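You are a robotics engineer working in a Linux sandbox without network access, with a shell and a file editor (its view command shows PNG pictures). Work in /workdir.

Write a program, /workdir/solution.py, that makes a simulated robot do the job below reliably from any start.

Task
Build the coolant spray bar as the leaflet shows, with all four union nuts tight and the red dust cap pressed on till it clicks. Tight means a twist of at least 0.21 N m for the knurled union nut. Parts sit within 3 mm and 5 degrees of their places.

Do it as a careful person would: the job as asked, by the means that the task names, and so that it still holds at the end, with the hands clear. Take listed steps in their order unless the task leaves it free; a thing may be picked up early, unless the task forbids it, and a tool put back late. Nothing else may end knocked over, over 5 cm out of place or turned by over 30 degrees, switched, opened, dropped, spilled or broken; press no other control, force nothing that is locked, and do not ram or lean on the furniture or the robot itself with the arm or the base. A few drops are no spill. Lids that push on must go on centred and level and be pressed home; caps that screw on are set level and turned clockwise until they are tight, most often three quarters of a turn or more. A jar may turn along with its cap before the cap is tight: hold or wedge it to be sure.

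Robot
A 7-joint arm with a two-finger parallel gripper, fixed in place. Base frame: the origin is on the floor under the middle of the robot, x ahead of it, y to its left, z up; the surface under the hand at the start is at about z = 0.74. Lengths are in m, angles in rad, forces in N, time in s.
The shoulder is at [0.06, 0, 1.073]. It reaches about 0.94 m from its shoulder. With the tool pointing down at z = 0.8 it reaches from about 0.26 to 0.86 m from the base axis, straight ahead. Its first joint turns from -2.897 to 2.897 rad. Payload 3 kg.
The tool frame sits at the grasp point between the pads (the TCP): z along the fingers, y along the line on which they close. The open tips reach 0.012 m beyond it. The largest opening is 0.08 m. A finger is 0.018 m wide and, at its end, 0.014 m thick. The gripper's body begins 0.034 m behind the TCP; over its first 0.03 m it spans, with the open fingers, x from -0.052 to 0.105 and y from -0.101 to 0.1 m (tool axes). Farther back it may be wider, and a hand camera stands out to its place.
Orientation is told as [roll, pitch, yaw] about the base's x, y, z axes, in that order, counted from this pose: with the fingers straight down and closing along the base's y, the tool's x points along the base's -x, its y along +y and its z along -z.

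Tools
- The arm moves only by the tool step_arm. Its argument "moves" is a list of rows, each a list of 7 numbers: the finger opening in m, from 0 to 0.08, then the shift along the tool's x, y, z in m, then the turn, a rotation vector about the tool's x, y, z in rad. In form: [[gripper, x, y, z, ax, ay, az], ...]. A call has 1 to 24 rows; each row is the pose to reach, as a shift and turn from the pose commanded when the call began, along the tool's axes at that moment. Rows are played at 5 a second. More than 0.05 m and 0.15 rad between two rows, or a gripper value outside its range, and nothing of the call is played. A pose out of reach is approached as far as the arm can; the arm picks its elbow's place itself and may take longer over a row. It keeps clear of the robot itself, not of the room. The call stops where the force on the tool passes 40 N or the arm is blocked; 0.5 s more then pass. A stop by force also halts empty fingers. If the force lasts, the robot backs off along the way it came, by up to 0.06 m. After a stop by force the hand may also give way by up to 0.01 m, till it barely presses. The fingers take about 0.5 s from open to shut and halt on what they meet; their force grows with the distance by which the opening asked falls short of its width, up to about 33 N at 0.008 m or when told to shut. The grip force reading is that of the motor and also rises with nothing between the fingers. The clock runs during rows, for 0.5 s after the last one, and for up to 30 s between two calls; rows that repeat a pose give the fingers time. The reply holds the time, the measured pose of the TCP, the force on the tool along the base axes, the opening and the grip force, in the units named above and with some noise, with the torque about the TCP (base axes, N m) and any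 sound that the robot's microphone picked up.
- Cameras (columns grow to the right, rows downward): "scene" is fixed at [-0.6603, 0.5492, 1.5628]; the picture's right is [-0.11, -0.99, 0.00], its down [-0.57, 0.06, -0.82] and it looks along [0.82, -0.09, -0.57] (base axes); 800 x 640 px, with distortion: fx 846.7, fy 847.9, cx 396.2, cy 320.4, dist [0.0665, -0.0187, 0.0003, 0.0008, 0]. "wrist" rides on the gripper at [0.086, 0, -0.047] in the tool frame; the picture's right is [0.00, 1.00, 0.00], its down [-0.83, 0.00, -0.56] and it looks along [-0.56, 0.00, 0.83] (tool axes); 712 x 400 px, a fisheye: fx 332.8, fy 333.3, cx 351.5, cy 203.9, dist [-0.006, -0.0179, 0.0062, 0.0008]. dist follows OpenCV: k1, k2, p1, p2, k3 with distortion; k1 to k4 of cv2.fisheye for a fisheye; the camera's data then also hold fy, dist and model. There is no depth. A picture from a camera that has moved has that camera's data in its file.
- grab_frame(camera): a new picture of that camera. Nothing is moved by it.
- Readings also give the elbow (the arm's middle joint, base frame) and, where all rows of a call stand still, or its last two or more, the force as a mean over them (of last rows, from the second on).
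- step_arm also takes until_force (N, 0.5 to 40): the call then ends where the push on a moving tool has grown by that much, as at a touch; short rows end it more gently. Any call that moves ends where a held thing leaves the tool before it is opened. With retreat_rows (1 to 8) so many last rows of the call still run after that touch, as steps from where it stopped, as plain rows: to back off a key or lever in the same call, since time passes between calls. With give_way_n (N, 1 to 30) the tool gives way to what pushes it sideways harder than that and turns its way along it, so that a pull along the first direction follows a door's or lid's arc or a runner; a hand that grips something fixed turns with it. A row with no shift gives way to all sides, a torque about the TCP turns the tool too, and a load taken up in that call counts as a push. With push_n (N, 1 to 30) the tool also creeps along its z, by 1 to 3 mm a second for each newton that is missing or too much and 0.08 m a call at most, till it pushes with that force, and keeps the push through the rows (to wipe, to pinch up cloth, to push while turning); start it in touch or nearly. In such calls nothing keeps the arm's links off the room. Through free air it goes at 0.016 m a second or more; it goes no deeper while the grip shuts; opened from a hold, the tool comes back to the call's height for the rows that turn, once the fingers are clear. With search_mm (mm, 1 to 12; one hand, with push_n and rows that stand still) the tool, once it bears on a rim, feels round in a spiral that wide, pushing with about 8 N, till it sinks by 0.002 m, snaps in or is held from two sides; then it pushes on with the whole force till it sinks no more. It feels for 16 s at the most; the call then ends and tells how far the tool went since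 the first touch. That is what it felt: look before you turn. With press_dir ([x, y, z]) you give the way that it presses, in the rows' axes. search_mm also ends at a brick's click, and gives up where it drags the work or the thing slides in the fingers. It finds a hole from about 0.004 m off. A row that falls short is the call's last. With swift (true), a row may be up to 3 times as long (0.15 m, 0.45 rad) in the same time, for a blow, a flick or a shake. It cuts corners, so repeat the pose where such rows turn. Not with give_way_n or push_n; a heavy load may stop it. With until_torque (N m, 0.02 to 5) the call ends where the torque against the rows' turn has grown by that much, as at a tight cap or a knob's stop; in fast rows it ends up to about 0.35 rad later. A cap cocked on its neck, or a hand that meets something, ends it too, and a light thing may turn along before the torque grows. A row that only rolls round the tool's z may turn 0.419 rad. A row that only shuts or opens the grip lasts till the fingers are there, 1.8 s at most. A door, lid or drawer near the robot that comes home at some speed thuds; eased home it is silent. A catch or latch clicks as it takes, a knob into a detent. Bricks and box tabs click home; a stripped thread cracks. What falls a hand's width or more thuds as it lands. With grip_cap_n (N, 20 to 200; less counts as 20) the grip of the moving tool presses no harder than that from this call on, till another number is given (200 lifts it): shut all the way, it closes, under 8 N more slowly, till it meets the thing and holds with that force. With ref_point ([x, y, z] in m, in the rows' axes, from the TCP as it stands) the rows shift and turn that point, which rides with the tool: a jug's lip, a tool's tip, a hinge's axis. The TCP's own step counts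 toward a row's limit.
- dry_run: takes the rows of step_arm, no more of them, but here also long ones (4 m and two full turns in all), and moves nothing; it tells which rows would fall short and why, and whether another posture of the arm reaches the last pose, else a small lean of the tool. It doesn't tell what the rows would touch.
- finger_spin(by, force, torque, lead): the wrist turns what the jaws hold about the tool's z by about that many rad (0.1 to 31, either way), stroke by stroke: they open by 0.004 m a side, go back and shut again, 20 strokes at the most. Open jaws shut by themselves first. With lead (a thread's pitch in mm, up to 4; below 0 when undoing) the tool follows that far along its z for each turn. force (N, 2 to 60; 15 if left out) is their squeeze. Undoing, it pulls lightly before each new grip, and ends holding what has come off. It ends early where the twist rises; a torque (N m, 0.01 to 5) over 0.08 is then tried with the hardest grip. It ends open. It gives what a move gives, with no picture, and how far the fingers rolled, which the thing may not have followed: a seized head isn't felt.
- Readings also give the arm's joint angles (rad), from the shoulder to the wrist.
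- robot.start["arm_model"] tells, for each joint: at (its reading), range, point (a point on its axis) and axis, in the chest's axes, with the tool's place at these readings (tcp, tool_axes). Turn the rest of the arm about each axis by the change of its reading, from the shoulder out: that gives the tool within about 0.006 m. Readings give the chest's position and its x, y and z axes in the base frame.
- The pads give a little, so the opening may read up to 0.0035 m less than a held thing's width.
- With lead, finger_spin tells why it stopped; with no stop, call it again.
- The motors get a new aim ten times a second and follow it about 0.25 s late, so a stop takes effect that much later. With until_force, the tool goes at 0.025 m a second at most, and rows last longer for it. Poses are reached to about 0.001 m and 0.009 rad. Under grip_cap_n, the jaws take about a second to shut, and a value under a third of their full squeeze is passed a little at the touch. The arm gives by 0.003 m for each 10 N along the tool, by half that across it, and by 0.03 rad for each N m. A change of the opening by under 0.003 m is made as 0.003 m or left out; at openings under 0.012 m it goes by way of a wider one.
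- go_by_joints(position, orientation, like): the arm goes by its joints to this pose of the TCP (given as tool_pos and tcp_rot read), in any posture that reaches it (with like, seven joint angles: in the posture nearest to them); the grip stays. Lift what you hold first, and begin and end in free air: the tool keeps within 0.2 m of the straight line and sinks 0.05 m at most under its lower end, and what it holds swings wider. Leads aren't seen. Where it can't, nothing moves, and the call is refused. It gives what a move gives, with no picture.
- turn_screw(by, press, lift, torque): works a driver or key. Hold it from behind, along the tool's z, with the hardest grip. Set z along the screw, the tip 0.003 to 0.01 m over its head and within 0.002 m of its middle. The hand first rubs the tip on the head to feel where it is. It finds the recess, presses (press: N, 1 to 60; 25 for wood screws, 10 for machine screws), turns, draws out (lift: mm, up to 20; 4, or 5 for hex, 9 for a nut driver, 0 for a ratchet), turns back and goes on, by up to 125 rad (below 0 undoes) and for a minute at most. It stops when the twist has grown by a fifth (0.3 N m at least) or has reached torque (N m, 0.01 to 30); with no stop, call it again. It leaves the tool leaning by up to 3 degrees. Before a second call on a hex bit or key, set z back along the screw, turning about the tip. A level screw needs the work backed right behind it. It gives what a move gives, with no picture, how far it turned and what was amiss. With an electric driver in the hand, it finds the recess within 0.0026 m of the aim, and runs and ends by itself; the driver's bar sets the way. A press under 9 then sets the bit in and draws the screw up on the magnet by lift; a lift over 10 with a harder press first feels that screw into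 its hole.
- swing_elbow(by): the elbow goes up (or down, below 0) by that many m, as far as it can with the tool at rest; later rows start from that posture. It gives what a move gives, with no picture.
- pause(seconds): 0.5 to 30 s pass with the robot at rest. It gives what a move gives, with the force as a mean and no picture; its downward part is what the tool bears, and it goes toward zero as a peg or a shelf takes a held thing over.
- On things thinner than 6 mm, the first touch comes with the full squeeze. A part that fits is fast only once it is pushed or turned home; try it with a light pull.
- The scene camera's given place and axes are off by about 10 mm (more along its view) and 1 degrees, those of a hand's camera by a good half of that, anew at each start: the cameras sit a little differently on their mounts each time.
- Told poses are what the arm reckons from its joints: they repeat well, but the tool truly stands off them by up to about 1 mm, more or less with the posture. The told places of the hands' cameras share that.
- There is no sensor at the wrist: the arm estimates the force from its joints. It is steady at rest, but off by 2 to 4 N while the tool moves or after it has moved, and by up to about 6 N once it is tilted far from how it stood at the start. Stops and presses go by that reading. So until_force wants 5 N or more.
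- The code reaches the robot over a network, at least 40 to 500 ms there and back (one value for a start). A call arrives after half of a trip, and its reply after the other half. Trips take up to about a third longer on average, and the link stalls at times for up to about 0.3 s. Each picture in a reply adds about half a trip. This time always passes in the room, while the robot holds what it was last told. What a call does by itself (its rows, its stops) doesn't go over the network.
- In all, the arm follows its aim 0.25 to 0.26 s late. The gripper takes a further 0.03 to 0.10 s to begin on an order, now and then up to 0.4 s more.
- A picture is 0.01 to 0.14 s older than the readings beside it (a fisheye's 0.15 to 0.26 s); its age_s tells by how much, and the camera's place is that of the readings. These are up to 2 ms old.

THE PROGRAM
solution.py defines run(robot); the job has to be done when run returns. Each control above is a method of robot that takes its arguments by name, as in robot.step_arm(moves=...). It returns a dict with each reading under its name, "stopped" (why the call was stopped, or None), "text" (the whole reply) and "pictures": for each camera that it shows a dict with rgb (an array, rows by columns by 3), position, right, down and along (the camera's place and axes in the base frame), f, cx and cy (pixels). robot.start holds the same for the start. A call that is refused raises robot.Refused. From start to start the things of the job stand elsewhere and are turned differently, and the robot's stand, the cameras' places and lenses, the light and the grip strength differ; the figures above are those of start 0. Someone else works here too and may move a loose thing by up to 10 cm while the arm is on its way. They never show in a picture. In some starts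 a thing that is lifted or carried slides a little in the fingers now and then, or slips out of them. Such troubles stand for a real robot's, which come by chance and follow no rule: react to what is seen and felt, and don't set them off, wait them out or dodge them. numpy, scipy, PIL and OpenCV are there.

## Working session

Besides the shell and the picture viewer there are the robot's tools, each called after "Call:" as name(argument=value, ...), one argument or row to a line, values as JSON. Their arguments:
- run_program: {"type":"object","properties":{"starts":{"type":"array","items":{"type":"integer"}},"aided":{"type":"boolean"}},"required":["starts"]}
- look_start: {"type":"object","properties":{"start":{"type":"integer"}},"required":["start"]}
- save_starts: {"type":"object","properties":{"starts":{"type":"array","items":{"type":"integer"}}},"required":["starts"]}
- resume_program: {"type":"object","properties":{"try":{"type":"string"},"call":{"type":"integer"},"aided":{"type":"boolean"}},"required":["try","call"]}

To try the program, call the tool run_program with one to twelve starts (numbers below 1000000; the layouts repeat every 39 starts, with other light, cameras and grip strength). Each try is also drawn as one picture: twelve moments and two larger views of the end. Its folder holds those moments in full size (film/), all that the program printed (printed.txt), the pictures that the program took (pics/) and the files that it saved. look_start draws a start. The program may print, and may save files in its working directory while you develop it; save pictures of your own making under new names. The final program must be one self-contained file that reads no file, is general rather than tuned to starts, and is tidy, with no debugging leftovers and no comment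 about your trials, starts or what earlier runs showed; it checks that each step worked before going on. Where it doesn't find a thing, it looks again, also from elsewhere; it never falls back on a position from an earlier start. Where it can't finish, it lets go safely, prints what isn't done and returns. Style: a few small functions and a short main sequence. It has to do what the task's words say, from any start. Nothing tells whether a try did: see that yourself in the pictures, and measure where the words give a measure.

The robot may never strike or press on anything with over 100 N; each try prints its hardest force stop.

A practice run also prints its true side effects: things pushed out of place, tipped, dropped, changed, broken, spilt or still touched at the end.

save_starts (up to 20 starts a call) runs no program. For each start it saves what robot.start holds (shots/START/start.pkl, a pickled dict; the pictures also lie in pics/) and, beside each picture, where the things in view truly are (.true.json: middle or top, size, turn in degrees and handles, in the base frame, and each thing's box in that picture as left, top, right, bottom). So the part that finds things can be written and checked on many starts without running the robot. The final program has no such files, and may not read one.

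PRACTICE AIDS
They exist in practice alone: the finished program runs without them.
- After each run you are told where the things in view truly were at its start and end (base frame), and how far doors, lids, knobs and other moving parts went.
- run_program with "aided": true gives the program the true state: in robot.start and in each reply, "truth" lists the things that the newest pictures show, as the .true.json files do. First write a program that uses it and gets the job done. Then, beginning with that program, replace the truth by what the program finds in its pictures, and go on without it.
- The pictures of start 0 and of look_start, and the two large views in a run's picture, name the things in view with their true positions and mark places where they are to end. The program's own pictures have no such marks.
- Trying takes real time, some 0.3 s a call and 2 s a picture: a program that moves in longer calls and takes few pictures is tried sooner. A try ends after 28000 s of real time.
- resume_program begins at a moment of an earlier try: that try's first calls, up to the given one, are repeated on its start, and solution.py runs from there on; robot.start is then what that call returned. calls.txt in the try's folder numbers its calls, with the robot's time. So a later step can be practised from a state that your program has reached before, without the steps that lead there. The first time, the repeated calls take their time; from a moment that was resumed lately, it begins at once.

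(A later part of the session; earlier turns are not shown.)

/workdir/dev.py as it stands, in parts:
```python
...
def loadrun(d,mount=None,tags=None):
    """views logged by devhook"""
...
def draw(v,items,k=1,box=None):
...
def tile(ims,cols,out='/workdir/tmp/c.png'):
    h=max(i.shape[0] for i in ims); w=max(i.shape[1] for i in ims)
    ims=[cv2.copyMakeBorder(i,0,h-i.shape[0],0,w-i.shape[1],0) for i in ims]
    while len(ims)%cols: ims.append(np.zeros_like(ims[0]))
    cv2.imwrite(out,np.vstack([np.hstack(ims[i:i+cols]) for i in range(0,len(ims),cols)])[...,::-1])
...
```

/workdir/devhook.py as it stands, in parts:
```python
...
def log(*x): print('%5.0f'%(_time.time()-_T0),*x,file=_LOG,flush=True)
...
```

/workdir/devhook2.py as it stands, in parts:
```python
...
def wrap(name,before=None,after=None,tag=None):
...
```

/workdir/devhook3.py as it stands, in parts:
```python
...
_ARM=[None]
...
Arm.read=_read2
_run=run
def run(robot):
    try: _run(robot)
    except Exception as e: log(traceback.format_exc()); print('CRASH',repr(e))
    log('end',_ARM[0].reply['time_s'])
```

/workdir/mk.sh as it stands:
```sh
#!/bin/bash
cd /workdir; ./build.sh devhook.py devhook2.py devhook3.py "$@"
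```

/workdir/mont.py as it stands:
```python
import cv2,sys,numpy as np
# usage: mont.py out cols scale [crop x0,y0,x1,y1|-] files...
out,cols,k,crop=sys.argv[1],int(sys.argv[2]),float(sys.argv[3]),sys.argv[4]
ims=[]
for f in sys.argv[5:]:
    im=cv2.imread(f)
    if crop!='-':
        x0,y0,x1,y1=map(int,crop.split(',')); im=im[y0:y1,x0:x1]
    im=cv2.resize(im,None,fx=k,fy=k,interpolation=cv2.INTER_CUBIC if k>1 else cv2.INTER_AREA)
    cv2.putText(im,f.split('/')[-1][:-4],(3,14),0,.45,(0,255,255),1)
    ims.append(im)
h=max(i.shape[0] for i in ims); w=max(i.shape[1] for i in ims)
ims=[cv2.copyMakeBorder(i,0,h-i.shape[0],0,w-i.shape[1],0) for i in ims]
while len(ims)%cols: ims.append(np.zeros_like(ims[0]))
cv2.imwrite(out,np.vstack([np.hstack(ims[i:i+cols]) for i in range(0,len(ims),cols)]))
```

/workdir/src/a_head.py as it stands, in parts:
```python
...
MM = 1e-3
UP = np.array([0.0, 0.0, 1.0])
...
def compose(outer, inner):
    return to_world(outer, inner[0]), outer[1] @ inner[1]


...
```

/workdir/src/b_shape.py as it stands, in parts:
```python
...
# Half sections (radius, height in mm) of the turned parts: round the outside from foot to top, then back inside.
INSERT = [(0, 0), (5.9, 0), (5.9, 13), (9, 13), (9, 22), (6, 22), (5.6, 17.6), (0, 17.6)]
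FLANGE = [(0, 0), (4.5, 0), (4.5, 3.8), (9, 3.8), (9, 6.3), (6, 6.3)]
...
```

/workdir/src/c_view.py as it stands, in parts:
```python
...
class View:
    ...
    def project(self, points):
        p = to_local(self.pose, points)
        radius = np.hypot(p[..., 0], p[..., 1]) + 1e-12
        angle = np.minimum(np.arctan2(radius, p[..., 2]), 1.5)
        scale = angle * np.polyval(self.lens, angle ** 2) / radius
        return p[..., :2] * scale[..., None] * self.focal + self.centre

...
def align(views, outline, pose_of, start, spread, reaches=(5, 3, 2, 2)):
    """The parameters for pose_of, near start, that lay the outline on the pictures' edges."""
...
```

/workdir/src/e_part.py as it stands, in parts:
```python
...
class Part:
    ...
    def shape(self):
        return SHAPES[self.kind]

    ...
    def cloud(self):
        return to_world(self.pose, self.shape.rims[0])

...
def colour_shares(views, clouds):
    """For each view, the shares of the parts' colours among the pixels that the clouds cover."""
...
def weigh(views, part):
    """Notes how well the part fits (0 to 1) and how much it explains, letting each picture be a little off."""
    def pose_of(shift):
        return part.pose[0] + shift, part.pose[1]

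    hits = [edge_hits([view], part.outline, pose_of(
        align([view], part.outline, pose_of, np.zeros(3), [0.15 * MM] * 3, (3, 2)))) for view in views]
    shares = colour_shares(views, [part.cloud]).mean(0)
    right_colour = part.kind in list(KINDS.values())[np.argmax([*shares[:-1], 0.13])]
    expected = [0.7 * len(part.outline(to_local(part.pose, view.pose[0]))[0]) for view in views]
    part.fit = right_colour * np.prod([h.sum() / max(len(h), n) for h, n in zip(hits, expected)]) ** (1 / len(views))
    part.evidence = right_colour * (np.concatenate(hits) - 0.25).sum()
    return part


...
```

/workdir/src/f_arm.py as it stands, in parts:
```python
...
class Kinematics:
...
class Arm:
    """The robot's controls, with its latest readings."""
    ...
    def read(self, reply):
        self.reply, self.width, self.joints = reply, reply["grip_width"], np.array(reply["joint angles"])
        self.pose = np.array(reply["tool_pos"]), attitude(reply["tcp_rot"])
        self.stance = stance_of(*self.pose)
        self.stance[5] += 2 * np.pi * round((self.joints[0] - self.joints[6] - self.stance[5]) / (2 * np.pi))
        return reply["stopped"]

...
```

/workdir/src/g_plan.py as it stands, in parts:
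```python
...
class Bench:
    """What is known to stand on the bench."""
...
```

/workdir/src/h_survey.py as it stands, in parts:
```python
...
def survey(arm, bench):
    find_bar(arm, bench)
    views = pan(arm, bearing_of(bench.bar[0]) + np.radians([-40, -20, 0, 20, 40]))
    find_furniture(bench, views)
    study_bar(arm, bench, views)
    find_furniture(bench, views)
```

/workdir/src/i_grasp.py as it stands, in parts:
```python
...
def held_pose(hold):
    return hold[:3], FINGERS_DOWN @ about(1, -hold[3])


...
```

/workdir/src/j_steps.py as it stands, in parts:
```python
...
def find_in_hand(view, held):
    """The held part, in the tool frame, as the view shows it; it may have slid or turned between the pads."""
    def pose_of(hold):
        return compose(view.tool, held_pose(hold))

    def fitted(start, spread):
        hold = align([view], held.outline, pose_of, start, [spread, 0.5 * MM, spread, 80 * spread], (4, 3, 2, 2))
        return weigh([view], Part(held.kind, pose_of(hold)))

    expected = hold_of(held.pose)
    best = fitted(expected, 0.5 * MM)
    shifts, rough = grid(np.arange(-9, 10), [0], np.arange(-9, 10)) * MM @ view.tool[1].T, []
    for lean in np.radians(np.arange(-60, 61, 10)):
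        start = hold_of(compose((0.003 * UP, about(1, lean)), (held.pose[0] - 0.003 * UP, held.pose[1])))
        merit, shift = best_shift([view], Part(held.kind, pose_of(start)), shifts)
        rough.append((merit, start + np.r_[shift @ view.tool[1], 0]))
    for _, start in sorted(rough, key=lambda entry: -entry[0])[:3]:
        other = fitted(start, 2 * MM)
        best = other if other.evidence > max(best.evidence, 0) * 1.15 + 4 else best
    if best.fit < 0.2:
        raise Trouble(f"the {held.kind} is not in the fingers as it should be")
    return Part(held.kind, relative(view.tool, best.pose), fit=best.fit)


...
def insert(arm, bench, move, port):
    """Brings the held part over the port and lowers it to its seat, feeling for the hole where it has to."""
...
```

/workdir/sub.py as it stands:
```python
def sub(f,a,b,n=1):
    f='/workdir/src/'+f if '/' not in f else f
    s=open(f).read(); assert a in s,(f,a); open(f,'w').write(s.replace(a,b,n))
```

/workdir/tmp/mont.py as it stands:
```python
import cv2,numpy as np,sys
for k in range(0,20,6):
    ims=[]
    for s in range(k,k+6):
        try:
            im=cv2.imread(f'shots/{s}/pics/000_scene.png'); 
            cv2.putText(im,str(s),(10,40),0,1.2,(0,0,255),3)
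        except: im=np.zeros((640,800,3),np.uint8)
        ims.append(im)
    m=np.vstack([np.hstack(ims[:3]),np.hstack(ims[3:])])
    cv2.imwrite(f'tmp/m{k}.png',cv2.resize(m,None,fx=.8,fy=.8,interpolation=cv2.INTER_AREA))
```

```bash
cd /workdir && grep -v "^ *[0-9]* inspect\|posture\|elbow" runs/016_start27/log.txt | head -40 | cut -c1-260;  grep -v "^ *[0-9]* inspect\|posture\|elbow" runs/016_start0/log.txt | head -40 | cut -c1-260; du -sh runs; df -h . | tail -1
```

```text
  106 bar [ 0.4788  0.3625 -2.9506] [ 0.5  0.7 -1.9  4.5 -4.2 -8.4]
  108 search
  330 PICK valve [347.0, 418.8, 751.0] t0 f0.65 -> valve [565.2, 379.2, 790.2] t0 f0.00 hold [0.0, 0.0, 26.0] 0 pitch [0. 0.] t 281.2
  338   refit valve [346.9, 418.8, 751.0] t0 f0.69  TRUE [347.0, 419.0, 751.0] t0
  343   lower 0.7740 left 0.3 t294.3 [0.3465, 0.4192, 0.7743] F[0.4, 1.2, 0.3] w0.0253 []
  345   lower 0.7660 left -0.2 t295.9 [0.3468, 0.4192, 0.7658] F[0.9, 0.7, 0.8] w0.0253 []
  350   picked [0.3, 0.0, 25.8] t298.4 [0.3465, 0.4191, 0.7854] F[-1.1, 1.1, 0.2] w0.0173 []
  350 INSERT 298.4
  361   inhand [0.1, 0.2, 25.9] -0.3 f0.58 [565.4, 379.3, 816.8]  TRUE [565.0, 379.0, 817.0] t0
  361   port [565.1, 379.0, 792.4] d [-0.1, -0.2, 0.2]
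  361   aim [565.3, 378.9, 805.3] [-0.  -0.3 60. ]
  370   lower 0.8058 left 0.3 t309.0 [0.5652, 0.3791, 0.8061] F[1.4, 2.4, 1.7] w0.0173 []
  374   done insert None
  374 IS_SEATED 311.7
  376   port [565.2, 379.0, 792.2] d [-0.1, -0.2, -0.0]
  376   seated valve [0.1, 0.2, -0.1] f0.00  TRUE [565.0, 379.0, 790.0] t0
  384   port [565.3, 379.3, 792.1] d [0.1, 0.1, -0.2]
  384   seated valve [0.1, -0.1, -0.1] f0.00  TRUE [565.0, 379.0, 790.0] t0
  396   port [565.2, 378.8, 792.1] d [0.0, -0.4, -0.2]
  396   seated valve [-0.1, -0.0, -0.3] f0.00  TRUE [565.0, 379.0, 790.0] t0
  396   done is_seated False
  396 RECOVER 331.1
  397   done recover None
  397 search
  453 search
  500 search
  546 RECOVER 458.4
  547   done recover None
  547 search
  595 search
  643 search
  696 RECOVER 583.8
  697   done recover None
  697 search
  748 search
  793 search
  841 RECOVER 705.3
  842   done recover None
  842 search
  888 search
  115 bar [0.4379 0.4481 1.4379] [  4.1   1.5   5.2 -12.5  10.2   1.5]
  117 search
  353 PICK valve [246.4, 507.5, 751.0] t0 f0.66 -> valve [426.3, 360.9, 790.2] t0 f0.00 hold [0.0, 0.0, 26.0] 0 pitch [0. 0.] t 273.8
  359   refit valve [246.9, 507.8, 751.0] t0 f0.62  TRUE [245.0, 507.0, 751.0] t0
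  364   lower 0.7740 left 0.0 t284.6 [0.247, 0.5076, 0.774] F[-1.9, 0.1, 2.1] w0.0254 []
  365   lower 0.7660 left 0.1 t286.1 [0.247, 0.508, 0.7661] F[-0.7, 0.2, 3.7] w0.0254 []
  371   picked [0.3, -0.0, 26.1] t288.6 [0.2473, 0.5078, 0.7859] F[-1.0, -0.2, -0.8] w0.0172 []
  371 INSERT 288.6
  381   inhand [-0.1, -0.0, 26.0] -0.1 f0.58 [426.6, 360.4, 817.1]  TRUE [424.0, 361.0, 817.0] t1
  381   port [426.3, 360.8, 792.4] d [0.1, -0.1, 0.2]
  381   aim [426.1, 360.8, 805.4] [ 0.  -0.1  0. ]
  396   > t301.2 [0.4266, 0.3606, 0.8162] F[-3.5, 2.1, 2.1] w0.0172 ["stopped in row 7: the force on the tool changed by as much as was asked; the commanded pose now lies on the row's line, as far along as the tool got"]
  396   lower 0.8059 left 10.3 t301.2 [0.4266, 0.3606, 0.8162] F[-3.5, 2.1, 2.1] w0.0172 ["stopped in row 7: the force on the tool changed by as much as was asked; the commanded pose now lies on the row's line, as far along as the tool got"]
  411   > t307.4 [0.4272, 0.3603, 0.8052] F[-2.4, 1.1, -1.2] w0.0172 ['the tool went since the first touch: [0.0003, -0.0005, 0.0001]', 'stopped in row 3: it sank and bears again, or is held from two sides; the commanded pose is now the measured one']
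  411   lower 0.8059 left -0.7 t307.4 [0.4272, 0.3603, 0.8052] F[-2.4, 1.1, -1.2] w0.0172 ['the tool went since the first touch: [0.0003, -0.0005, 0.0001]', 'stopped in row 3: it sank and bears again, or is held from two sides; the commanded pose is now the me
  415   done insert None
  415 IS_SEATED 309.9
  417   port [426.4, 360.9, 792.5] d [0.2, 0.0, 0.3]
  417   seated valve [0.0, -0.3, -0.3] f0.00  TRUE [425.0, 361.0, 790.0] t0
  424   port [426.4, 360.9, 792.4] d [0.1, 0.1, 0.2]
  424   seated valve [0.0, -0.0, -0.8] f0.00  TRUE [425.0, 361.0, 790.0] t0
  431   port [426.5, 360.7, 792.3] d [0.2, -0.2, 0.1]
  431   seated valve [-0.0, -0.3, -0.3] f0.00  TRUE [425.0, 361.0, 790.0] t0
  431   done is_seated False
  431 RECOVER 322.7
  432   done recover None
  432 search
  490 search
  541 search
  592 RECOVER 451.1
  593   done recover None
  593 search
  640 search
  695 search
  747 RECOVER 570.9
  748   done recover None
  748 search
  797 search
  844 search
  894 RECOVER 692.9
1.8G	runs
/dev/vda        252G  3.3G   78G   5% /
```

```bash
cd /workdir; awk '$0 ~ /./' runs/016_start6/calls.txt | awk 'NR>280 && NR<420' | grep -n "" | sed -n 1,3p; grep -n -E "(48[0-9]|49[0-9]|50[0-9])\.[0-9]" runs/016_start6/calls.txt | cut -c1-200 | head -40; python3 - <<'EOF'
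import json,glob,os
d='runs/016_start6'
L=[json.loads(l) for l in open(d+'/views.jsonl')]; F=sorted(glob.glob(d+'/pics/*_wrist.png'),key=lambda f:int(os.path.basename(f).split('_')[0]))[1:]
for l,f in zip(L,F):
    if l['tag'] in('aim','pick','is_seated'): print(l['tag'],f)
EOF
```

```text
1:281 475.3 s step_arm
2:282 477.5 s step_arm
3:283 478.9 s step_arm
284:284 480.2 s step_arm
285:285 481.6 s step_arm
286:286 485.3 s step_arm
287:287 486.4 s pause
288:288 486.6 s grab_frame
289:289 487.8 s step_arm
290:290 488.8 s step_arm
291:291 489.9 s step_arm
292:292 490.9 s step_arm
293:293 491.9 s step_arm
294:294 493.1 s pause
295:295 493.2 s grab_frame
296:296 494.5 s step_arm
297:297 495.5 s step_arm
298:298 496.6 s step_arm
299:299 497.6 s step_arm
300:300 498.6 s step_arm
301:301 499.7 s step_arm
302:302 501.5 s step_arm
303:303 502.8 s step_arm
304:304 504.4 s step_arm
305:305 505.5 s pause
306:306 505.7 s grab_frame
1000:1000 1480.9 s pause
1001:1001 1481.1 s grab_frame
1002:1002 1484.9 s step_arm
1003:1003 1486.1 s pause
1004:1004 1486.2 s grab_frame
1005:1005 1488.8 s step_arm
1006:1006 1489.9 s pause
1007:1007 1490.0 s grab_frame
1008:1008 1492.6 s step_arm
1009:1009 1493.7 s pause
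1010:1010 1493.8 s grab_frame
1011:1011 1496.4 s step_arm
1012:1012 1497.5 s pause
1013:1013 1497.7 s grab_frame
1014:1014 1500.2 s step_arm
1015:1015 1501.5 s swing_elbow
1016:1016 1502.6 s pause
pick runs/016_start6/pics/214_wrist.png
aim runs/016_start6/pics/224_wrist.png
is_seated runs/016_start6/pics/235_wrist.png
is_seated runs/016_start6/pics/241_wrist.png
pick runs/016_start6/pics/245_wrist.png
aim runs/016_start6/pics/257_wrist.png
is_seated runs/016_start6/pics/269_wrist.png
pick runs/016_start6/pics/272_wrist.png
aim runs/016_start6/pics/282_wrist.png
is_seated runs/016_start6/pics/293_wrist.png
pick runs/016_start6/pics/296_wrist.png
aim runs/016_start6/pics/306_wrist.png
is_seated runs/016_start6/pics/319_wrist.png
pick runs/016_start6/pics/322_wrist.png
aim runs/016_start6/pics/330_wrist.png
aim runs/016_start6/pics/338_wrist.png
is_seated runs/016_start6/pics/349_wrist.png
is_seated runs/016_start6/pics/352_wrist.png
is_seated runs/016_start6/pics/358_wrist.png
```

```bash
cd /workdir && P=runs/016_start6/pics; python3 mont.py tmp/m.png 3 2 250,100,460,330 $P/322_wrist.png $P/330_wrist.png $P/338_wrist.png $P/349_wrist.png $P/352_wrist.png $P/358_wrist.png; ls $P | head -20; ls $P | wc -l
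```

```text
000_scene.json
000_scene.png
000_wrist.json
000_wrist.png
003_wrist.json
003_wrist.png
007_wrist.json
007_wrist.png
011_wrist.json
011_wrist.png
015_wrist.json
015_wrist.png
018_wrist.json
018_wrist.png
022_wrist.json
022_wrist.png
025_wrist.json
025_wrist.png
029_wrist.json
029_wrist.png
1658
```

View /workdir/tmp/m.png

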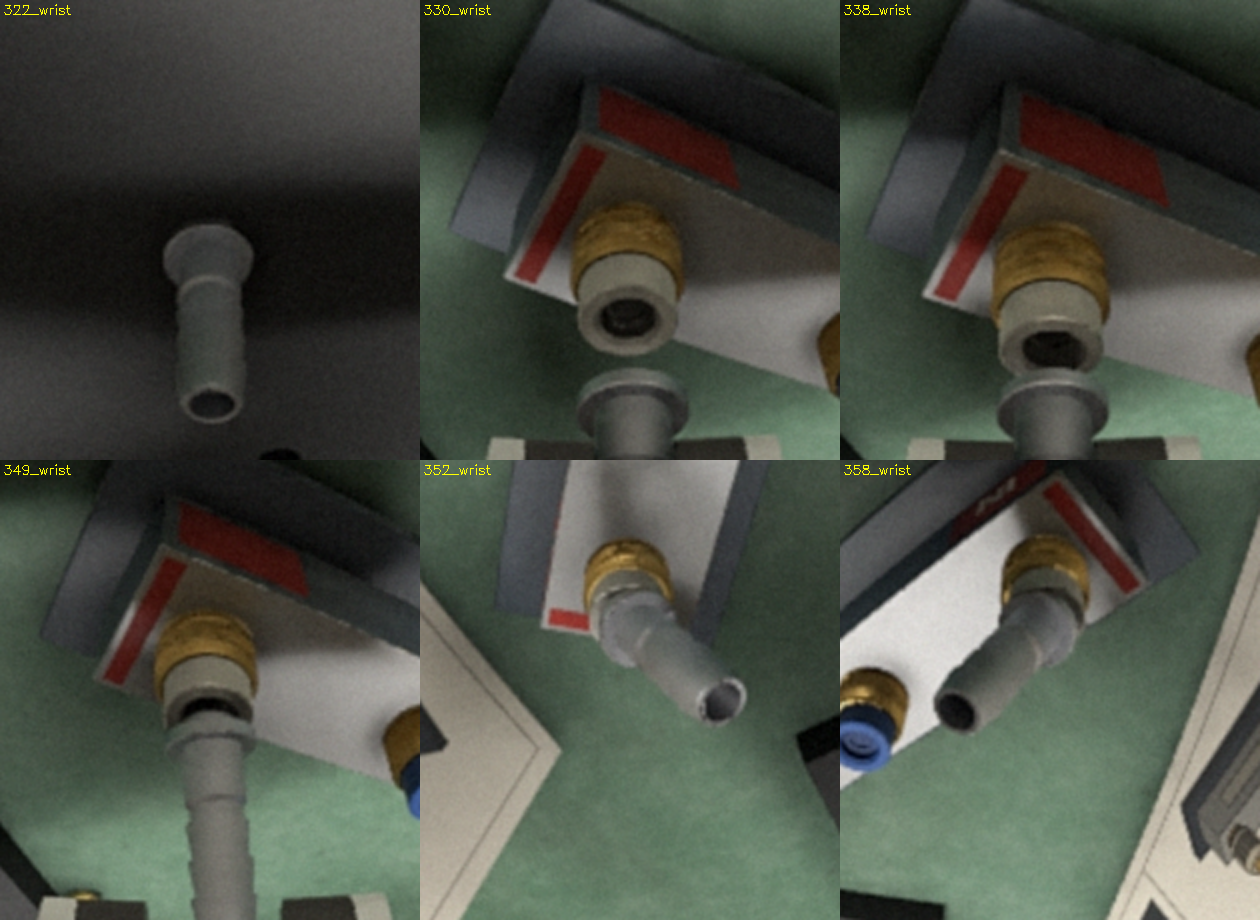

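```bash
cd /workdir && cat > tmp/t14.py <<'EOF'
import sys; sys.path.insert(0,'/workdir')
from dev import *
V=loadrun('runs/016_start6',tags=['aim'])+loadrun('runs/016_start27',tags=['aim'])+loadrun('runs/016_start0',tags=['aim'])
H=[('valve',.5,25.7,0),('strainer',4.3,27.1,-4),('strainer',.2,26.3,0),('strainer',-.1,25.5,0),('tail',-.6,27.7,0),('tail',-.6,27.7,0),('valve',.3,25.8,0),('valve',.3,26.1,0)]
ims=[]
for v,(k,x,z,l) in zip(V,H):
    p=Part(k,compose(v.tool,held_pose(np.array([x*MM,0,z*MM,np.radians(l)]))))
    ims.append(draw(v,[(p.outline,p.pose)],4,(*v.project(p.pose[0]+.006*UP),40)))
tile(ims,4)
EOF
python3 tmp/t14.py
```

```text
(no output)
```

View /workdir/tmp/c.png

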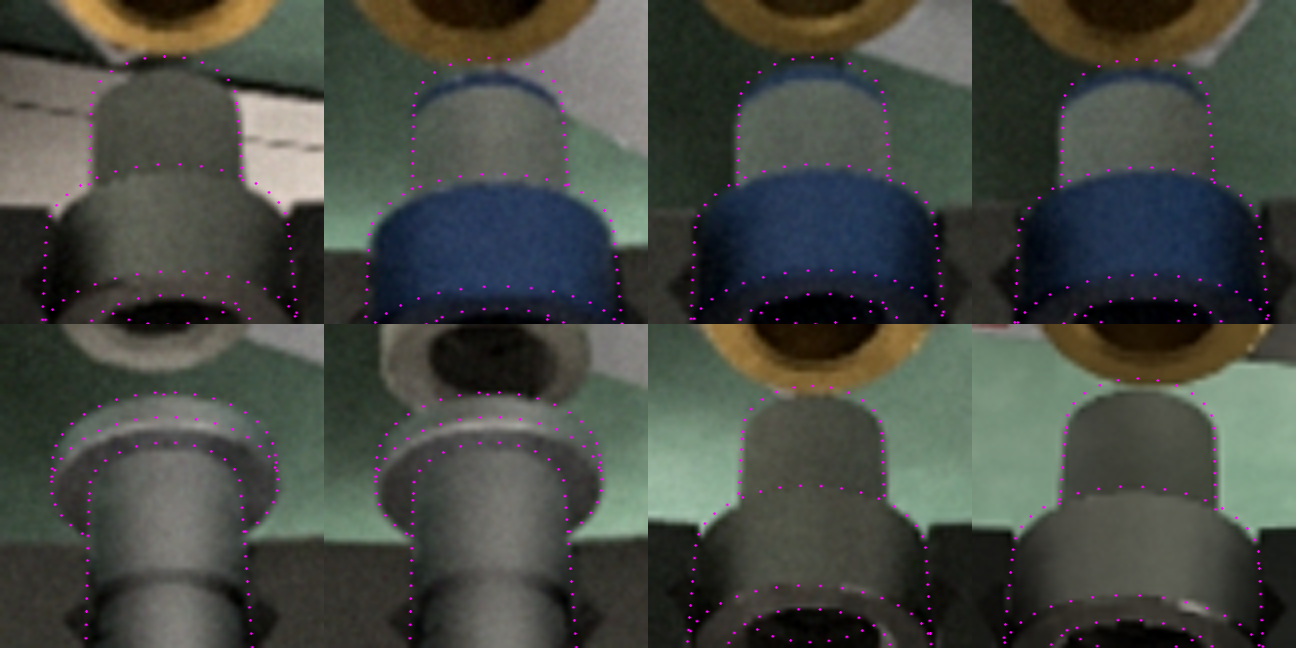

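```bash
cd /workdir && python3 - <<'EOF'
from sub import sub
sub('b_shape.py','INSERT = [(0, 0), (5.9, 0), (5.9, 13),','INSERT = [(0, 0), (5.8, 0.4), (5.9, 13),')
sub('e_part.py','''    shares = colour_shares(views, [part.cloud]).mean(0)
''','''    shares = colour_shares(views, [part.cloud[part.shape.rims[0][:, 2] > part.sunk - 1e-4]]).mean(0)
''')
sub('j_steps.py','''    def fitted(start, spread):
        hold = align([view], held.outline, pose_of, start, [spread, 0.5 * MM, spread, 80 * spread], (4, 3, 2, 2))''','''    def fitted(start, slide, lean):
        hold = align([view], held.outline, pose_of, start, [slide, 0.5 * MM, slide, lean], (4, 3, 2, 2))''')
sub('j_steps.py','fitted(expected, 0.5 * MM)','fitted(expected, 0.3 * MM, 0.002)')
sub('j_steps.py','fitted(start, 2 * MM)','fitted(start, 2 * MM, 0.1)')
sub('k_main.py','''def run(robot):
    arm, bench = Arm(robot), Bench()
    survey(arm, bench)
    for _ in range(30):''','''def run(robot):
    arm, bench = Arm(robot), Bench()
    survey(arm, bench)
    work(arm, bench)


def work(arm, bench):
    for _ in range(30):''')
s=open('devhook3.py').read()
s=s[:s.index('_run=run')]+'''
import zlib as _zlib, base64 as _b64
CK=None; MAXT=2400; MAXTROUBLE=3; _NT=[0]
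class Abort(BaseException): pass
class Proxy:
    def __init__(s,r,n=0): s._r=r; s.n=n
    def __getattr__(s,k):
        v=getattr(s._r,k)
        if k in('start','Refused') or not callable(v): return v
        def f(*a,**kw):
            s.n+=1; r=v(*a,**kw)
            if r.get('time_s',0)>MAXT: raise Abort('time')
            return r
        return f
def _pd(p): return None if p is None else dict(p.__dict__)
def checkpoint(arm,bench,what=''):
    d=dict(bench.__dict__); d['loose']=[_pd(p) for p in bench.loose]; d['stacks']=[[_pd(p) for p in s] for s in bench.stacks]
    for k in('top','clutter'): d[k]=np.float16(d[k])
    a=dict(kin=arm.kinematics.__dict__,opening=arm.opening,mount=arm.mount,held=_pd(arm.held),n=arm.robot.n)
    open('ck_%d.bin'%arm.robot.n,'wb').write(_zlib.compress(pickle.dumps((d,a)))); log('CK',arm.robot.n,what)
def restore(robot):
    d,a=pickle.loads(_zlib.decompress(_b64.b64decode(CK))); b=Bench(); b.__dict__.update(d)
    b.loose=[Part(**p) for p in d['loose']]; b.stacks=[[Part(**p) for p in s] for s in d['stacks']]; b.top=np.float32(b.top); b.clutter=np.float32(b.clutter)
    arm=Arm.__new__(Arm); arm.robot=Proxy(robot,a['n']); arm.kinematics=Kinematics.__new__(Kinematics); arm.kinematics.__dict__.update(a['kin'])
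    arm.opening,arm.mount,arm.held=a['opening'],a['mount'],a['held'] and Part(**a['held']); arm.read(dict(dict(stopped=None),**robot.start)); return arm,b
wrap('advance',before=lambda arm,b,*a:checkpoint(arm,b))
def _cnt(*a):
    _NT[0]+=1
    if _NT[0]>MAXTROUBLE: raise Abort('troubles')
wrap('recover',before=_cnt)
_run=run
def main(robot):
    if CK: work(*restore(robot))
    else: _run(Proxy(robot))
def run(robot):
    try: main(robot)
    except Abort as e: print('ABORT',e)
    except Exception as e: log(traceback.format_exc()); print('CRASH',repr(e))
    log('end',_ARM[0].reply['time_s'])
'''
open('devhook3.py','w').write(s)
EOF
cat > ck.sh <<'EOF'
#!/bin/bash
# ck.sh runs/X/ck_N.bin [more dev files]: dev build that resumes from a checkpoint
cd /workdir; echo "CK='$(base64 -w0 $1)'" > tmp/ckdata.py; shift; ./mk.sh tmp/ckdata.py "$@"
EOF
chmod +x ck.sh; ./mk.sh; rm -rf runs/016_start0/pics/[5-9]??_* runs/016_start*/pics/????_*
```

```text
1507 solution.py
```

Call:
run_program(
  starts=[6,27,0],
  aided=true,
)

```text
start 6: the program ran to its end; ended at 1463 s after 496 calls; force stops 0; side effects: spraybar cap is still touched; picture: runs/017_start6/film.png
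truly, at the start (base frame, m): spray bar body middle [0.714, -0.052, 0.766], turned -132.0 degrees; white check valve middle [0.539, 0.101, 0.751], turned 87.0 degrees; steel hose tail middle [0.695, 0.28, 0.776], turned 85.0 degrees; blue strainer middle [0.549, 0.249, 0.751], turned 0.0 degrees; brass spray jet middle [0.626, 0.109, 0.752], turned -69.0 degrees; blue strainer middle [0.533, 0.174, 0.751], turned -87.0 degrees; brass spray jet middle [0.695, 0.16, 0.767], turned -129.0 degrees; blue strainer middle [0.615, 0.28, 0.756], turned -112.0 degrees; brass spray jet middle [0.522, 0.319, 0.752], turned 54.0 degrees; knurled union nut middle [0.565, -0.274, 0.769], turned 14.0 degrees; knurled union nut middle [0.573, -0.358, 0.769], turned 19.0 degrees; knurled union nut middle [0.671, -0.216, 0.769], turned -114.0 degrees; knurled union nut middle [0.629, -0.323, 0.769], turned 161.0 degrees; red dust cap middle [0.669, -0.473, 0.749], turned -179.0 degrees; black parts board middle [0.66, 0.25, 0.749], turned -90.0 degrees; black parts board middle [0.66, -0.32, 0.749], turned -90.0 degrees
truly, at the end (base frame, m): spray bar body middle [0.713, -0.053, 0.766], turned -132.0 degrees; steel hose tail middle [0.773, 0.012, 0.819], turned 84.0 degrees; brass spray jet middle [0.729, -0.035, 0.81], turned -146.0 degrees; brass spray jet middle [0.692, -0.076, 0.81], turned -134.0 degrees; brass spray jet middle [0.654, -0.118, 0.81], turned 49.0 degrees; knurled union nut middle [0.729, -0.035, 0.795], turned 4.0 degrees; knurled union nut middle [0.692, -0.077, 0.795], turned 6.0 degrees; knurled union nut middle [0.654, -0.118, 0.795], turned -106.0 degrees; knurled union nut middle [0.772, 0.012, 0.795], turned 148.0 degrees; red dust cap middle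 [0.773, 0.012, 0.835], turned -173.0 degrees; spray bar leaflet middle [0.936, -0.132, 0.873], turned -89.0 degrees; black parts board middle [0.66, 0.25, 0.749], turned -90.0 degrees; black parts board middle [0.66, -0.32, 0.749], turned -90.0 degrees
the nut does not get tight
CRASH Refused('35 is not a number from 1 to 30')

start 27: the program ran to its end; ended at 1036 s after 459 calls; force stops 0; side effects: spraybar nut is still touched; picture: runs/017_start27/film.png
truly, at the start (base frame, m): spray bar body middle [0.479, 0.362, 0.766], turned -169.0 degrees; white check valve middle [0.347, 0.419, 0.751], turned -58.0 degrees; steel hose tail middle [0.218, 0.486, 0.761], turned -177.0 degrees; blue strainer middle [0.417, 0.5, 0.751], turned -155.0 degrees; brass spray jet middle [0.24, 0.427, 0.752], turned -75.0 degrees; blue strainer middle [0.194, 0.605, 0.756], turned 88.0 degrees; brass spray jet middle [0.378, 0.534, 0.767], turned -84.0 degrees; blue strainer middle [0.28, 0.52, 0.756], turned -10.0 degrees; brass spray jet middle [0.298, 0.375, 0.752], turned 43.0 degrees; knurled union nut middle [0.597, 0.108, 0.769], turned 23.0 degrees; knurled union nut middle [0.717, 0.148, 0.769], turned 152.0 degrees; knurled union nut middle [0.719, 0.323, 0.751], turned -95.0 degrees; knurled union nut middle [0.689, 0.012, 0.769], turned 16.0 degrees; red dust cap middle [0.787, 0.076, 0.767], turned 165.0 degrees; black parts board middle [0.687, 0.117, 0.749], turned -42.0 degrees
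truly, at the end (base frame, m): spray bar body middle [0.479, 0.362, 0.766], turned -170.0 degrees; steel hose tail middle [0.565, 0.378, 0.819], turned 137.0 degrees; blue strainer middle [0.502, 0.366, 0.79], turned 98.0 degrees; brass spray jet middle [0.392, 0.347, 0.81], turned -75.0 degrees; blue strainer middle [0.447, 0.357, 0.79], turned 67.0 degrees; brass spray jet middle [0.448, 0.357, 0.81], turned -80.0 degrees; blue strainer middle [0.392, 0.347, 0.79], turned -39.0 degrees; brass spray jet middle [0.508, 0.369, 0.807], turned -15.0 degrees; knurled union nut middle [0.472, 0.455, 0.751], turned -51.0 degrees; knurled union nut middle [0.505, 0.368, 0.821], turned -177.0 degrees; knurled union nut middle [0.565, 0.377, 0.795], turned -4.0 degrees; black parts board middle [0.29, 0.573, 0.749], turned -45.0 degrees; spray bar leaflet middle [0.782, 0.543, 0.873], turned -58.0 degrees; black parts board middle [0.687, 0.117, 0.749], turned -42.0 degrees
the nut does not go in
the nut does not go in
the nut does not go in
the nut does not go in
ABORT troubles

start 0: the program ran to its end; ended at 1290 s after 509 calls; force stops 0; side effects: spraybar cap is still touched; picture: runs/017_start0/film.png
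truly, at the start (base frame, m): spray bar body middle [0.437, 0.448, 0.766], turned 83.0 degrees; white check valve middle [0.245, 0.507, 0.751], turned -48.0 degrees; steel hose tail middle [0.258, 0.725, 0.776], turned 130.0 degrees; blue strainer middle [0.197, 0.543, 0.751], turned 112.0 degrees; brass spray jet middle [0.389, 0.588, 0.747], turned -150.0 degrees; blue strainer middle [0.081, 0.67, 0.751], turned -108.0 degrees; brass spray jet middle [0.121, 0.627, 0.752], turned 176.0 degrees; blue strainer middle [0.301, 0.508, 0.751], turned -49.0 degrees; brass spray jet middle [0.166, 0.588, 0.747], turned -37.0 degrees; knurled union nut middle [0.655, 0.309, 0.769], turned -52.0 degrees; knurled union nut middle [0.696, 0.217, 0.769], turned -175.0 degrees; knurled union nut middle [0.652, 0.461, 0.751], turned 127.0 degrees; knurled union nut middle [0.695, 0.123, 0.769], turned -27.0 degrees; red dust cap middle [0.587, 0.205, 0.749], turned -157.0 degrees; black parts board middle [0.685, 0.261, 0.749], turned -49.0 degrees
truly, at the end (base frame, m): spray bar body middle [0.436, 0.448, 0.766], turned 82.0 degrees; steel hose tail middle [0.425, 0.361, 0.819], turned 128.0 degrees; brass spray jet middle [0.448, 0.536, 0.81], turned -19.0 degrees; brass spray jet middle [0.433, 0.425, 0.81], turned 172.0 degrees; brass spray jet middle [0.44, 0.48, 0.81], turned 55.0 degrees; knurled union nut middle [0.441, 0.48, 0.795], turned -68.0 degrees; knurled union nut middle [0.448, 0.536, 0.795], turned 176.0 degrees; knurled union nut middle [0.425, 0.361, 0.795], turned 113.0 degrees; knurled union nut middle [0.433, 0.425, 0.795], turned -39.0 degrees; red dust cap middle [0.425, 0.361, 0.834], turned 173.0 degrees; black parts board middle [0.685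, 0.261, 0.749], turned -49.0 degrees; black parts board middle [0.255, 0.679, 0.749], turned -45.0 degrees; spray bar leaflet middle [0.654, 0.689, 0.873], turned -38.0 degrees
CRASH Refused('35 is not a number from 1 to 30')
```

```bash
cd /workdir; cat > lg.sh <<'EOF'
#!/bin/bash
# lg.sh dir [from-pattern] : compact log
grep -v "^ *[0-9]* inspect\|posture\|elbow" $1/log.txt | sed -e 's/stopped in row [0-9]*: the force on the tool changed by as much as was asked[^"]*/TOUCH/' -e 's/; the commanded pose[^]]*//' -e 's/^ *[0-9]* //' -e 's/, /,/g' | grep -v "^ *done \(insert\|tighten\|is_seated True\|recover\)" | awk -v p="${2:-.}" '$0~p{f=1} f' | cut -c1-${W:-230}
EOF
chmod +x lg.sh; ./lg.sh runs/017_start6 "PICK nut" | head -120
```

```text
PICK nut [629.2,-321.8,769.5] t0 f0.68 -> nut [772.7,13.9,800.7] t0 f0.00 hold [0.0,0.0,21.0] 0 pitch [0. 0.] t 559.5
  refit nut [629.3,-321.8,769.5] t0 f0.74  TRUE [629.0,-323.0,769.0] t0
  lower 0.7870 left 0.1 t569.3 [0.6288,-0.3221,0.7871] F[0.2,0.3,-1.7] w0.0372 []
  lower 0.7790 left -0.4 t570.9 [0.6292,-0.3222,0.7786] F[1.1,0.8,0.5] w0.0372 []
  picked [-0.3,0.0,20.8] t573.6 [0.6287,-0.322,0.7989] F[-2.2,1.6,-1.2] w0.0288 []
INSERT 573.6
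  inhand [-0.5,0.1,20.9] -0.1 f0.65 [772.6,14.5,864.1]  TRUE [772.0,13.0,865.0] t0
  port [772.8,14.1,791.3] d [0.1,0.2,-0.4]
  seated tail [0.5,0.1,0.0] f0.56  TRUE [773.0,13.0,819.0] t0
  aim [772.8,14.0,809.7] [-0.  -0.1 15.2]
  > t589.8 [0.7732,0.0137,0.8104] F[-2.9,0.3,-2.0] w0.0288 ["TOUCH"]
  lower 0.8102 left 0.2 t589.8 [0.7732,0.0137,0.8104] F[-2.9,0.3,-2.0] w0.0288 ["TOUCH"]
IS_SEATED 592.7
  port [773.0,14.0,791.6] d [0.2,0.1,-0.2]
  seated nut [0.2,0.0,0.3] f0.49  TRUE [773.0,13.0,801.0] t0
TIGHTEN 593.8
  port [772.7,13.9,791.6] d [-0.0,0.0,-0.1]
  lower 0.8137 left 0.3 t600.2 [0.7731,0.0136,0.814] F[-1.6,0.3,0.0] w0.04 []
  > t661.6 [0.7732,0.0136,0.8102] F[-1.6,0.1,-0.2] w0.0453 ['fingers rolled: 17.977','strokes: 7']
  > t720.6 [0.7723,0.014,0.8099] F[-0.2,1.1,-0.2] w0.045 ['fingers rolled: 9.826','strokes: 6','stopped: the twist at the wrist rose to the torque asked for']
CK 367 
PICK nut [565.2,-273.0,769.5] t0 f0.67 -> nut [730.0,-33.7,800.7] t0 f0.00 hold [0.0,0.0,21.0] 0 pitch [0. 0.] t 723.4
  refit nut [564.8,-273.0,769.5] t0 f0.69  TRUE [565.0,-274.0,769.0] t0
  lower 0.7870 left 0.2 t734.0 [0.5656,-0.2734,0.7872] F[-0.2,1.6,-0.7] w0.0369 []
  lower 0.7790 left -0.2 t735.6 [0.5655,-0.2732,0.7788] F[-0.9,0.3,-0.1] w0.0369 []
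  picked [0.5,0.0,20.7] t738.3 [0.5654,-0.2735,0.7988] F[-0.7,0.6,-2.5] w0.0295 []
INSERT 738.3
  inhand [0.1,0.2,20.9] 0.1 f0.53 [729.1,-32.4,848.3]  TRUE [729.0,-33.0,848.0] t1
  port [730.0,-33.4,791.5] d [0.0,0.3,-0.2]
  seated jet [0.3,0.1,0.0] f0.56  TRUE [730.0,-35.0,810.0] t0
  aim [730.5,-33.4,809.9] [ 0.   0.1 30.3]
  > t750.2 [0.7302,-0.0335,0.811] F[-1.1,0.3,0.0] w0.0291 ["TOUCH"]
  lower 0.8104 left 0.6 t750.2 [0.7302,-0.0335,0.811] F[-1.1,0.3,0.0] w0.0291 ["TOUCH"]
IS_SEATED 753.1
  port [730.1,-33.4,791.8] d [0.1,0.3,0.0]
  seated nut [0.2,0.2,0.2] f0.51  TRUE [730.0,-34.0,801.0] t0
TIGHTEN 754.2
  port [730.0,-33.5,791.8] d [0.0,0.2,0.0]
  lower 0.8137 left -0.3 t763.6 [0.7301,-0.0339,0.8134] F[-1.3,0.6,0.2] w0.0403 []
  > t828.1 [0.7301,-0.0335,0.8097] F[-0.1,2.1,-1.4] w0.0453 ['fingers rolled: 18.5','strokes: 7']
  > t892.0 [0.73,-0.0335,0.8097] F[-0.9,1.1,-0.7] w0.0459 ['fingers rolled: 11.798','strokes: 6']
  > t929.7 [0.7302,-0.0332,0.8098] F[-0.9,-0.6,-1.5] w0.0446 ['fingers rolled: 4.957','strokes: 5','stopped: the twist at the wrist rose to the torque asked for']
CK 397 
PICK nut [573.4,-356.8,769.5] t0 f0.66 -> nut [692.5,-75.4,800.7] t0 f0.00 hold [0.0,0.0,21.0] 0 pitch [ 0. -0.] t 932.4
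  refit nut [573.2,-357.0,769.5] t0 f0.72  TRUE [573.0,-358.0,769.0] t0
  lower 0.7870 left -0.5 t945.2 [0.5725,-0.3569,0.7865] F[-0.3,1.4,-0.3] w0.0366 []
  lower 0.7790 left -0.2 t946.7 [0.5725,-0.3572,0.7788] F[0.0,0.4,1.2] w0.0366 []
  picked [-0.7,-0.0,20.7] t949.3 [0.5728,-0.357,0.7993] F[0.3,-0.9,-2.3] w0.0291 []
INSERT 949.3
  inhand [-0.9,0.2,20.9] 0.1 f0.54 [693.7,-74.1,846.9]  TRUE [694.0,-75.0,847.0] t0
  port [692.4,-75.0,791.5] d [-0.1,0.3,-0.2]
  seated jet [0.2,0.7,0.0] f0.52  TRUE [693.0,-76.0,810.0] t0
  aim [692.2,-75.0,809.9] [-0.   0.1 45. ]
  > t960.8 [0.6922,-0.0751,0.8106] F[-0.9,-0.5,0.7] w0.0291 ["TOUCH"]
  lower 0.8104 left 0.2 t960.8 [0.6922,-0.0751,0.8106] F[-0.9,-0.5,0.7] w0.0291 ["TOUCH"]
IS_SEATED 963.4
  port [692.4,-75.1,791.7] d [-0.1,0.3,-0.1]
  seated nut [0.3,0.3,-0.0] f0.49  TRUE [693.0,-76.0,801.0] t0
TIGHTEN 964.6
  port [692.4,-74.9,791.8] d [-0.2,0.5,0.0]
  lower 0.8137 left -0.3 t972.8 [0.6928,-0.0745,0.8134] F[-0.2,1.3,-0.5] w0.04 []
  > t1035.8 [0.6916,-0.0743,0.8092] F[0.2,1.0,-0.5] w0.0453 ['fingers rolled: 18.85','strokes: 7']
  > t1084.5 [0.6921,-0.0752,0.8087] F[-1.1,0.9,0.0] w0.045 ['fingers rolled: 7.557','strokes: 5','stopped: the twist at the wrist rose to the torque asked for']
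CK 427 
PICK nut [671.0,-215.0,769.5] t0 f0.68 -> nut [655.1,-117.0,800.7] t0 f0.00 hold [0.0,0.0,21.0] 0 pitch [ 0. -0.] t 1087.4
  refit nut [671.3,-214.9,769.5] t0 f0.61  TRUE [671.0,-216.0,769.0] t0
  lower 0.7870 left -0.1 t1096.4 [0.6711,-0.215,0.7869] F[-1.8,-0.2,0.8] w0.0372 []
  lower 0.7790 left -0.2 t1097.9 [0.6708,-0.2151,0.7788] F[-0.8,1.1,0.1] w0.0372 []
  picked [-0.3,0.0,20.7] t1100.6 [0.6708,-0.2151,0.7988] F[-1.9,0.1,-1.7] w0.0288 []
INSERT 1100.6
  inhand [-0.5,0.2,20.9] 0.3 f0.65 [655.8,-116.6,846.9]  TRUE [655.0,-118.0,847.0] t1
  port [654.8,-116.4,791.8] d [-0.3,0.7,0.1]
  seated jet [0.2,0.0,0.0] f0.60  TRUE [655.0,-117.0,810.0] t0
  aim [654.5,-116.4,810.2] [  0.    0.3 -15. ]
  > t1112.4 [0.6545,-0.1165,0.8104] F[-0.8,2.1,-1.0] w0.0288 ["TOUCH"]
  lower 0.8107 left -0.3 t1112.4 [0.6545,-0.1165,0.8104] F[-0.8,2.1,-1.0] w0.0288 ["TOUCH"]
IS_SEATED 1115.3
  port [654.5,-116.2,791.8] d [-0.7,0.8,0.0]
  seated nut [0.1,-0.1,0.2] f0.53  TRUE [654.0,-117.0,801.0] t0
TIGHTEN 1116.4
  port [654.5,-116.6,791.7] d [-0.6,0.4,0.0]
  lower 0.8137 left -0.5 t1129.1 [0.655,-0.1163,0.8132] F[-0.3,2.1,1.1] w0.0397 []
  > t1191.0 [0.6547,-0.1168,0.8099] F[-1.0,1.1,-0.5] w0.0453 ['fingers rolled: 17.977','strokes: 7']
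  > t1264.0 [0.6545,-0.1173,0.8101] F[-1.2,-0.1,1.1] w0.0459 ['fingers rolled: 13.806','strokes: 7']
  > t1331.0 [0.6548,-0.1174,0.8101] F[-1.0,1.7,-2.1] w0.045 ['fingers rolled: 12.374','strokes: 7']
  > t1401.0 [0.6541,-0.1174,0.8099] F[-0.6,0.5,-0.7] w0.0446 ['fingers rolled: 7.697','strokes: 9']
  ! tighten Trouble('the nut does not get tight')
RECOVER 1401.0
CK 461 
PICK cap [669.7,-471.9,749.0] t0 f0.52 -> cap [772.7,13.9,835.7] t0 f0.00 hold [0.0,0.0,16.0] 0 pitch [0. 0.] t 1403.5
  refit cap [669.8,-471.6,749.0] t0 f0.50  TRUE [669.0,-473.0,749.0] t0
  lower 0.7640 left -0.4 t1415.4 [0.67,-0.472,0.7636] F[-1.6,-0.1,-0.9] w0.0236 []
  lower 0.7560 left 0.0 t1416.9 [0.6701,-0.472,0.756] F[-2.5,1.2,0.6] w0.0236 []
  picked [0.3,-0.0,16.1] t1419.5 [0.6704,-0.4713,0.7763] F[0.4,1.5,-1.4] w0.0161 []
INSERT 1419.5
  inhand [0.2,0.1,15.9] -0.1 f0.41 [770.3,14.8,861.5]  TRUE [770.0,13.0,862.0] t0
  port [772.4,13.7,791.8] d [-0.4,-0.2,0.0]
  seated tail [-0.1,-0.6,0.0] f0.57  TRUE [772.0,12.0,819.0] t0
  aim [772.1,12.9,842.7] [ -0.   -0.1 -89.8]
  inhand [0.3,0.1,15.9] -0.1 f0.39 [772.6,13.3,855.9]  TRUE [773.0,12.0,856.0] t0
  port [772.4,13.4,791.8] d [-0.4,-0.5,0.1]
  seated tail [-0.0,-0.2,0.0] f0.52  TRUE [772.0,12.0,819.0] t0
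  aim [772.2,12.9,842.8] [  0.   -0.1 -89.8]
  lower 0.8508 left -0.8 t1436.0 [0.7723,0.0134,0.85] F[-0.9,0.0,0.4] w0.0161 []
PRESS_CAP 1438.7
  port [772.3,13.7,791.7] d [-0.5,-0.2,-0.0]
  > t1447.3 [0.772,0.0142,0.856] F[0.8,1.2,1.0] w0.0 ['heard: snap',"TOUCH"]
  lower 0.8547 left 1.3 t1447.3 [0.772,0.0142,0.856] F[0.8,1.2,1.0] w0.0 ['heard: snap',"TOUCH"]
  ! press_cap Refused('35 is not a number from 1 to 30')
Traceback (most recent call last):
File "solution.py",line 1504,in run
try: main(robot)
~~~~^^^^^^^
File "solution.py",line 1502,in main
else: _run(Proxy(robot))
~~~~^^^^^^^^^^^^^^
File "solution.py",line 1379,in run
work(arm,bench)
~~~~^^^^^^^^^^^^
File "solution.py",line 1387,in work
```

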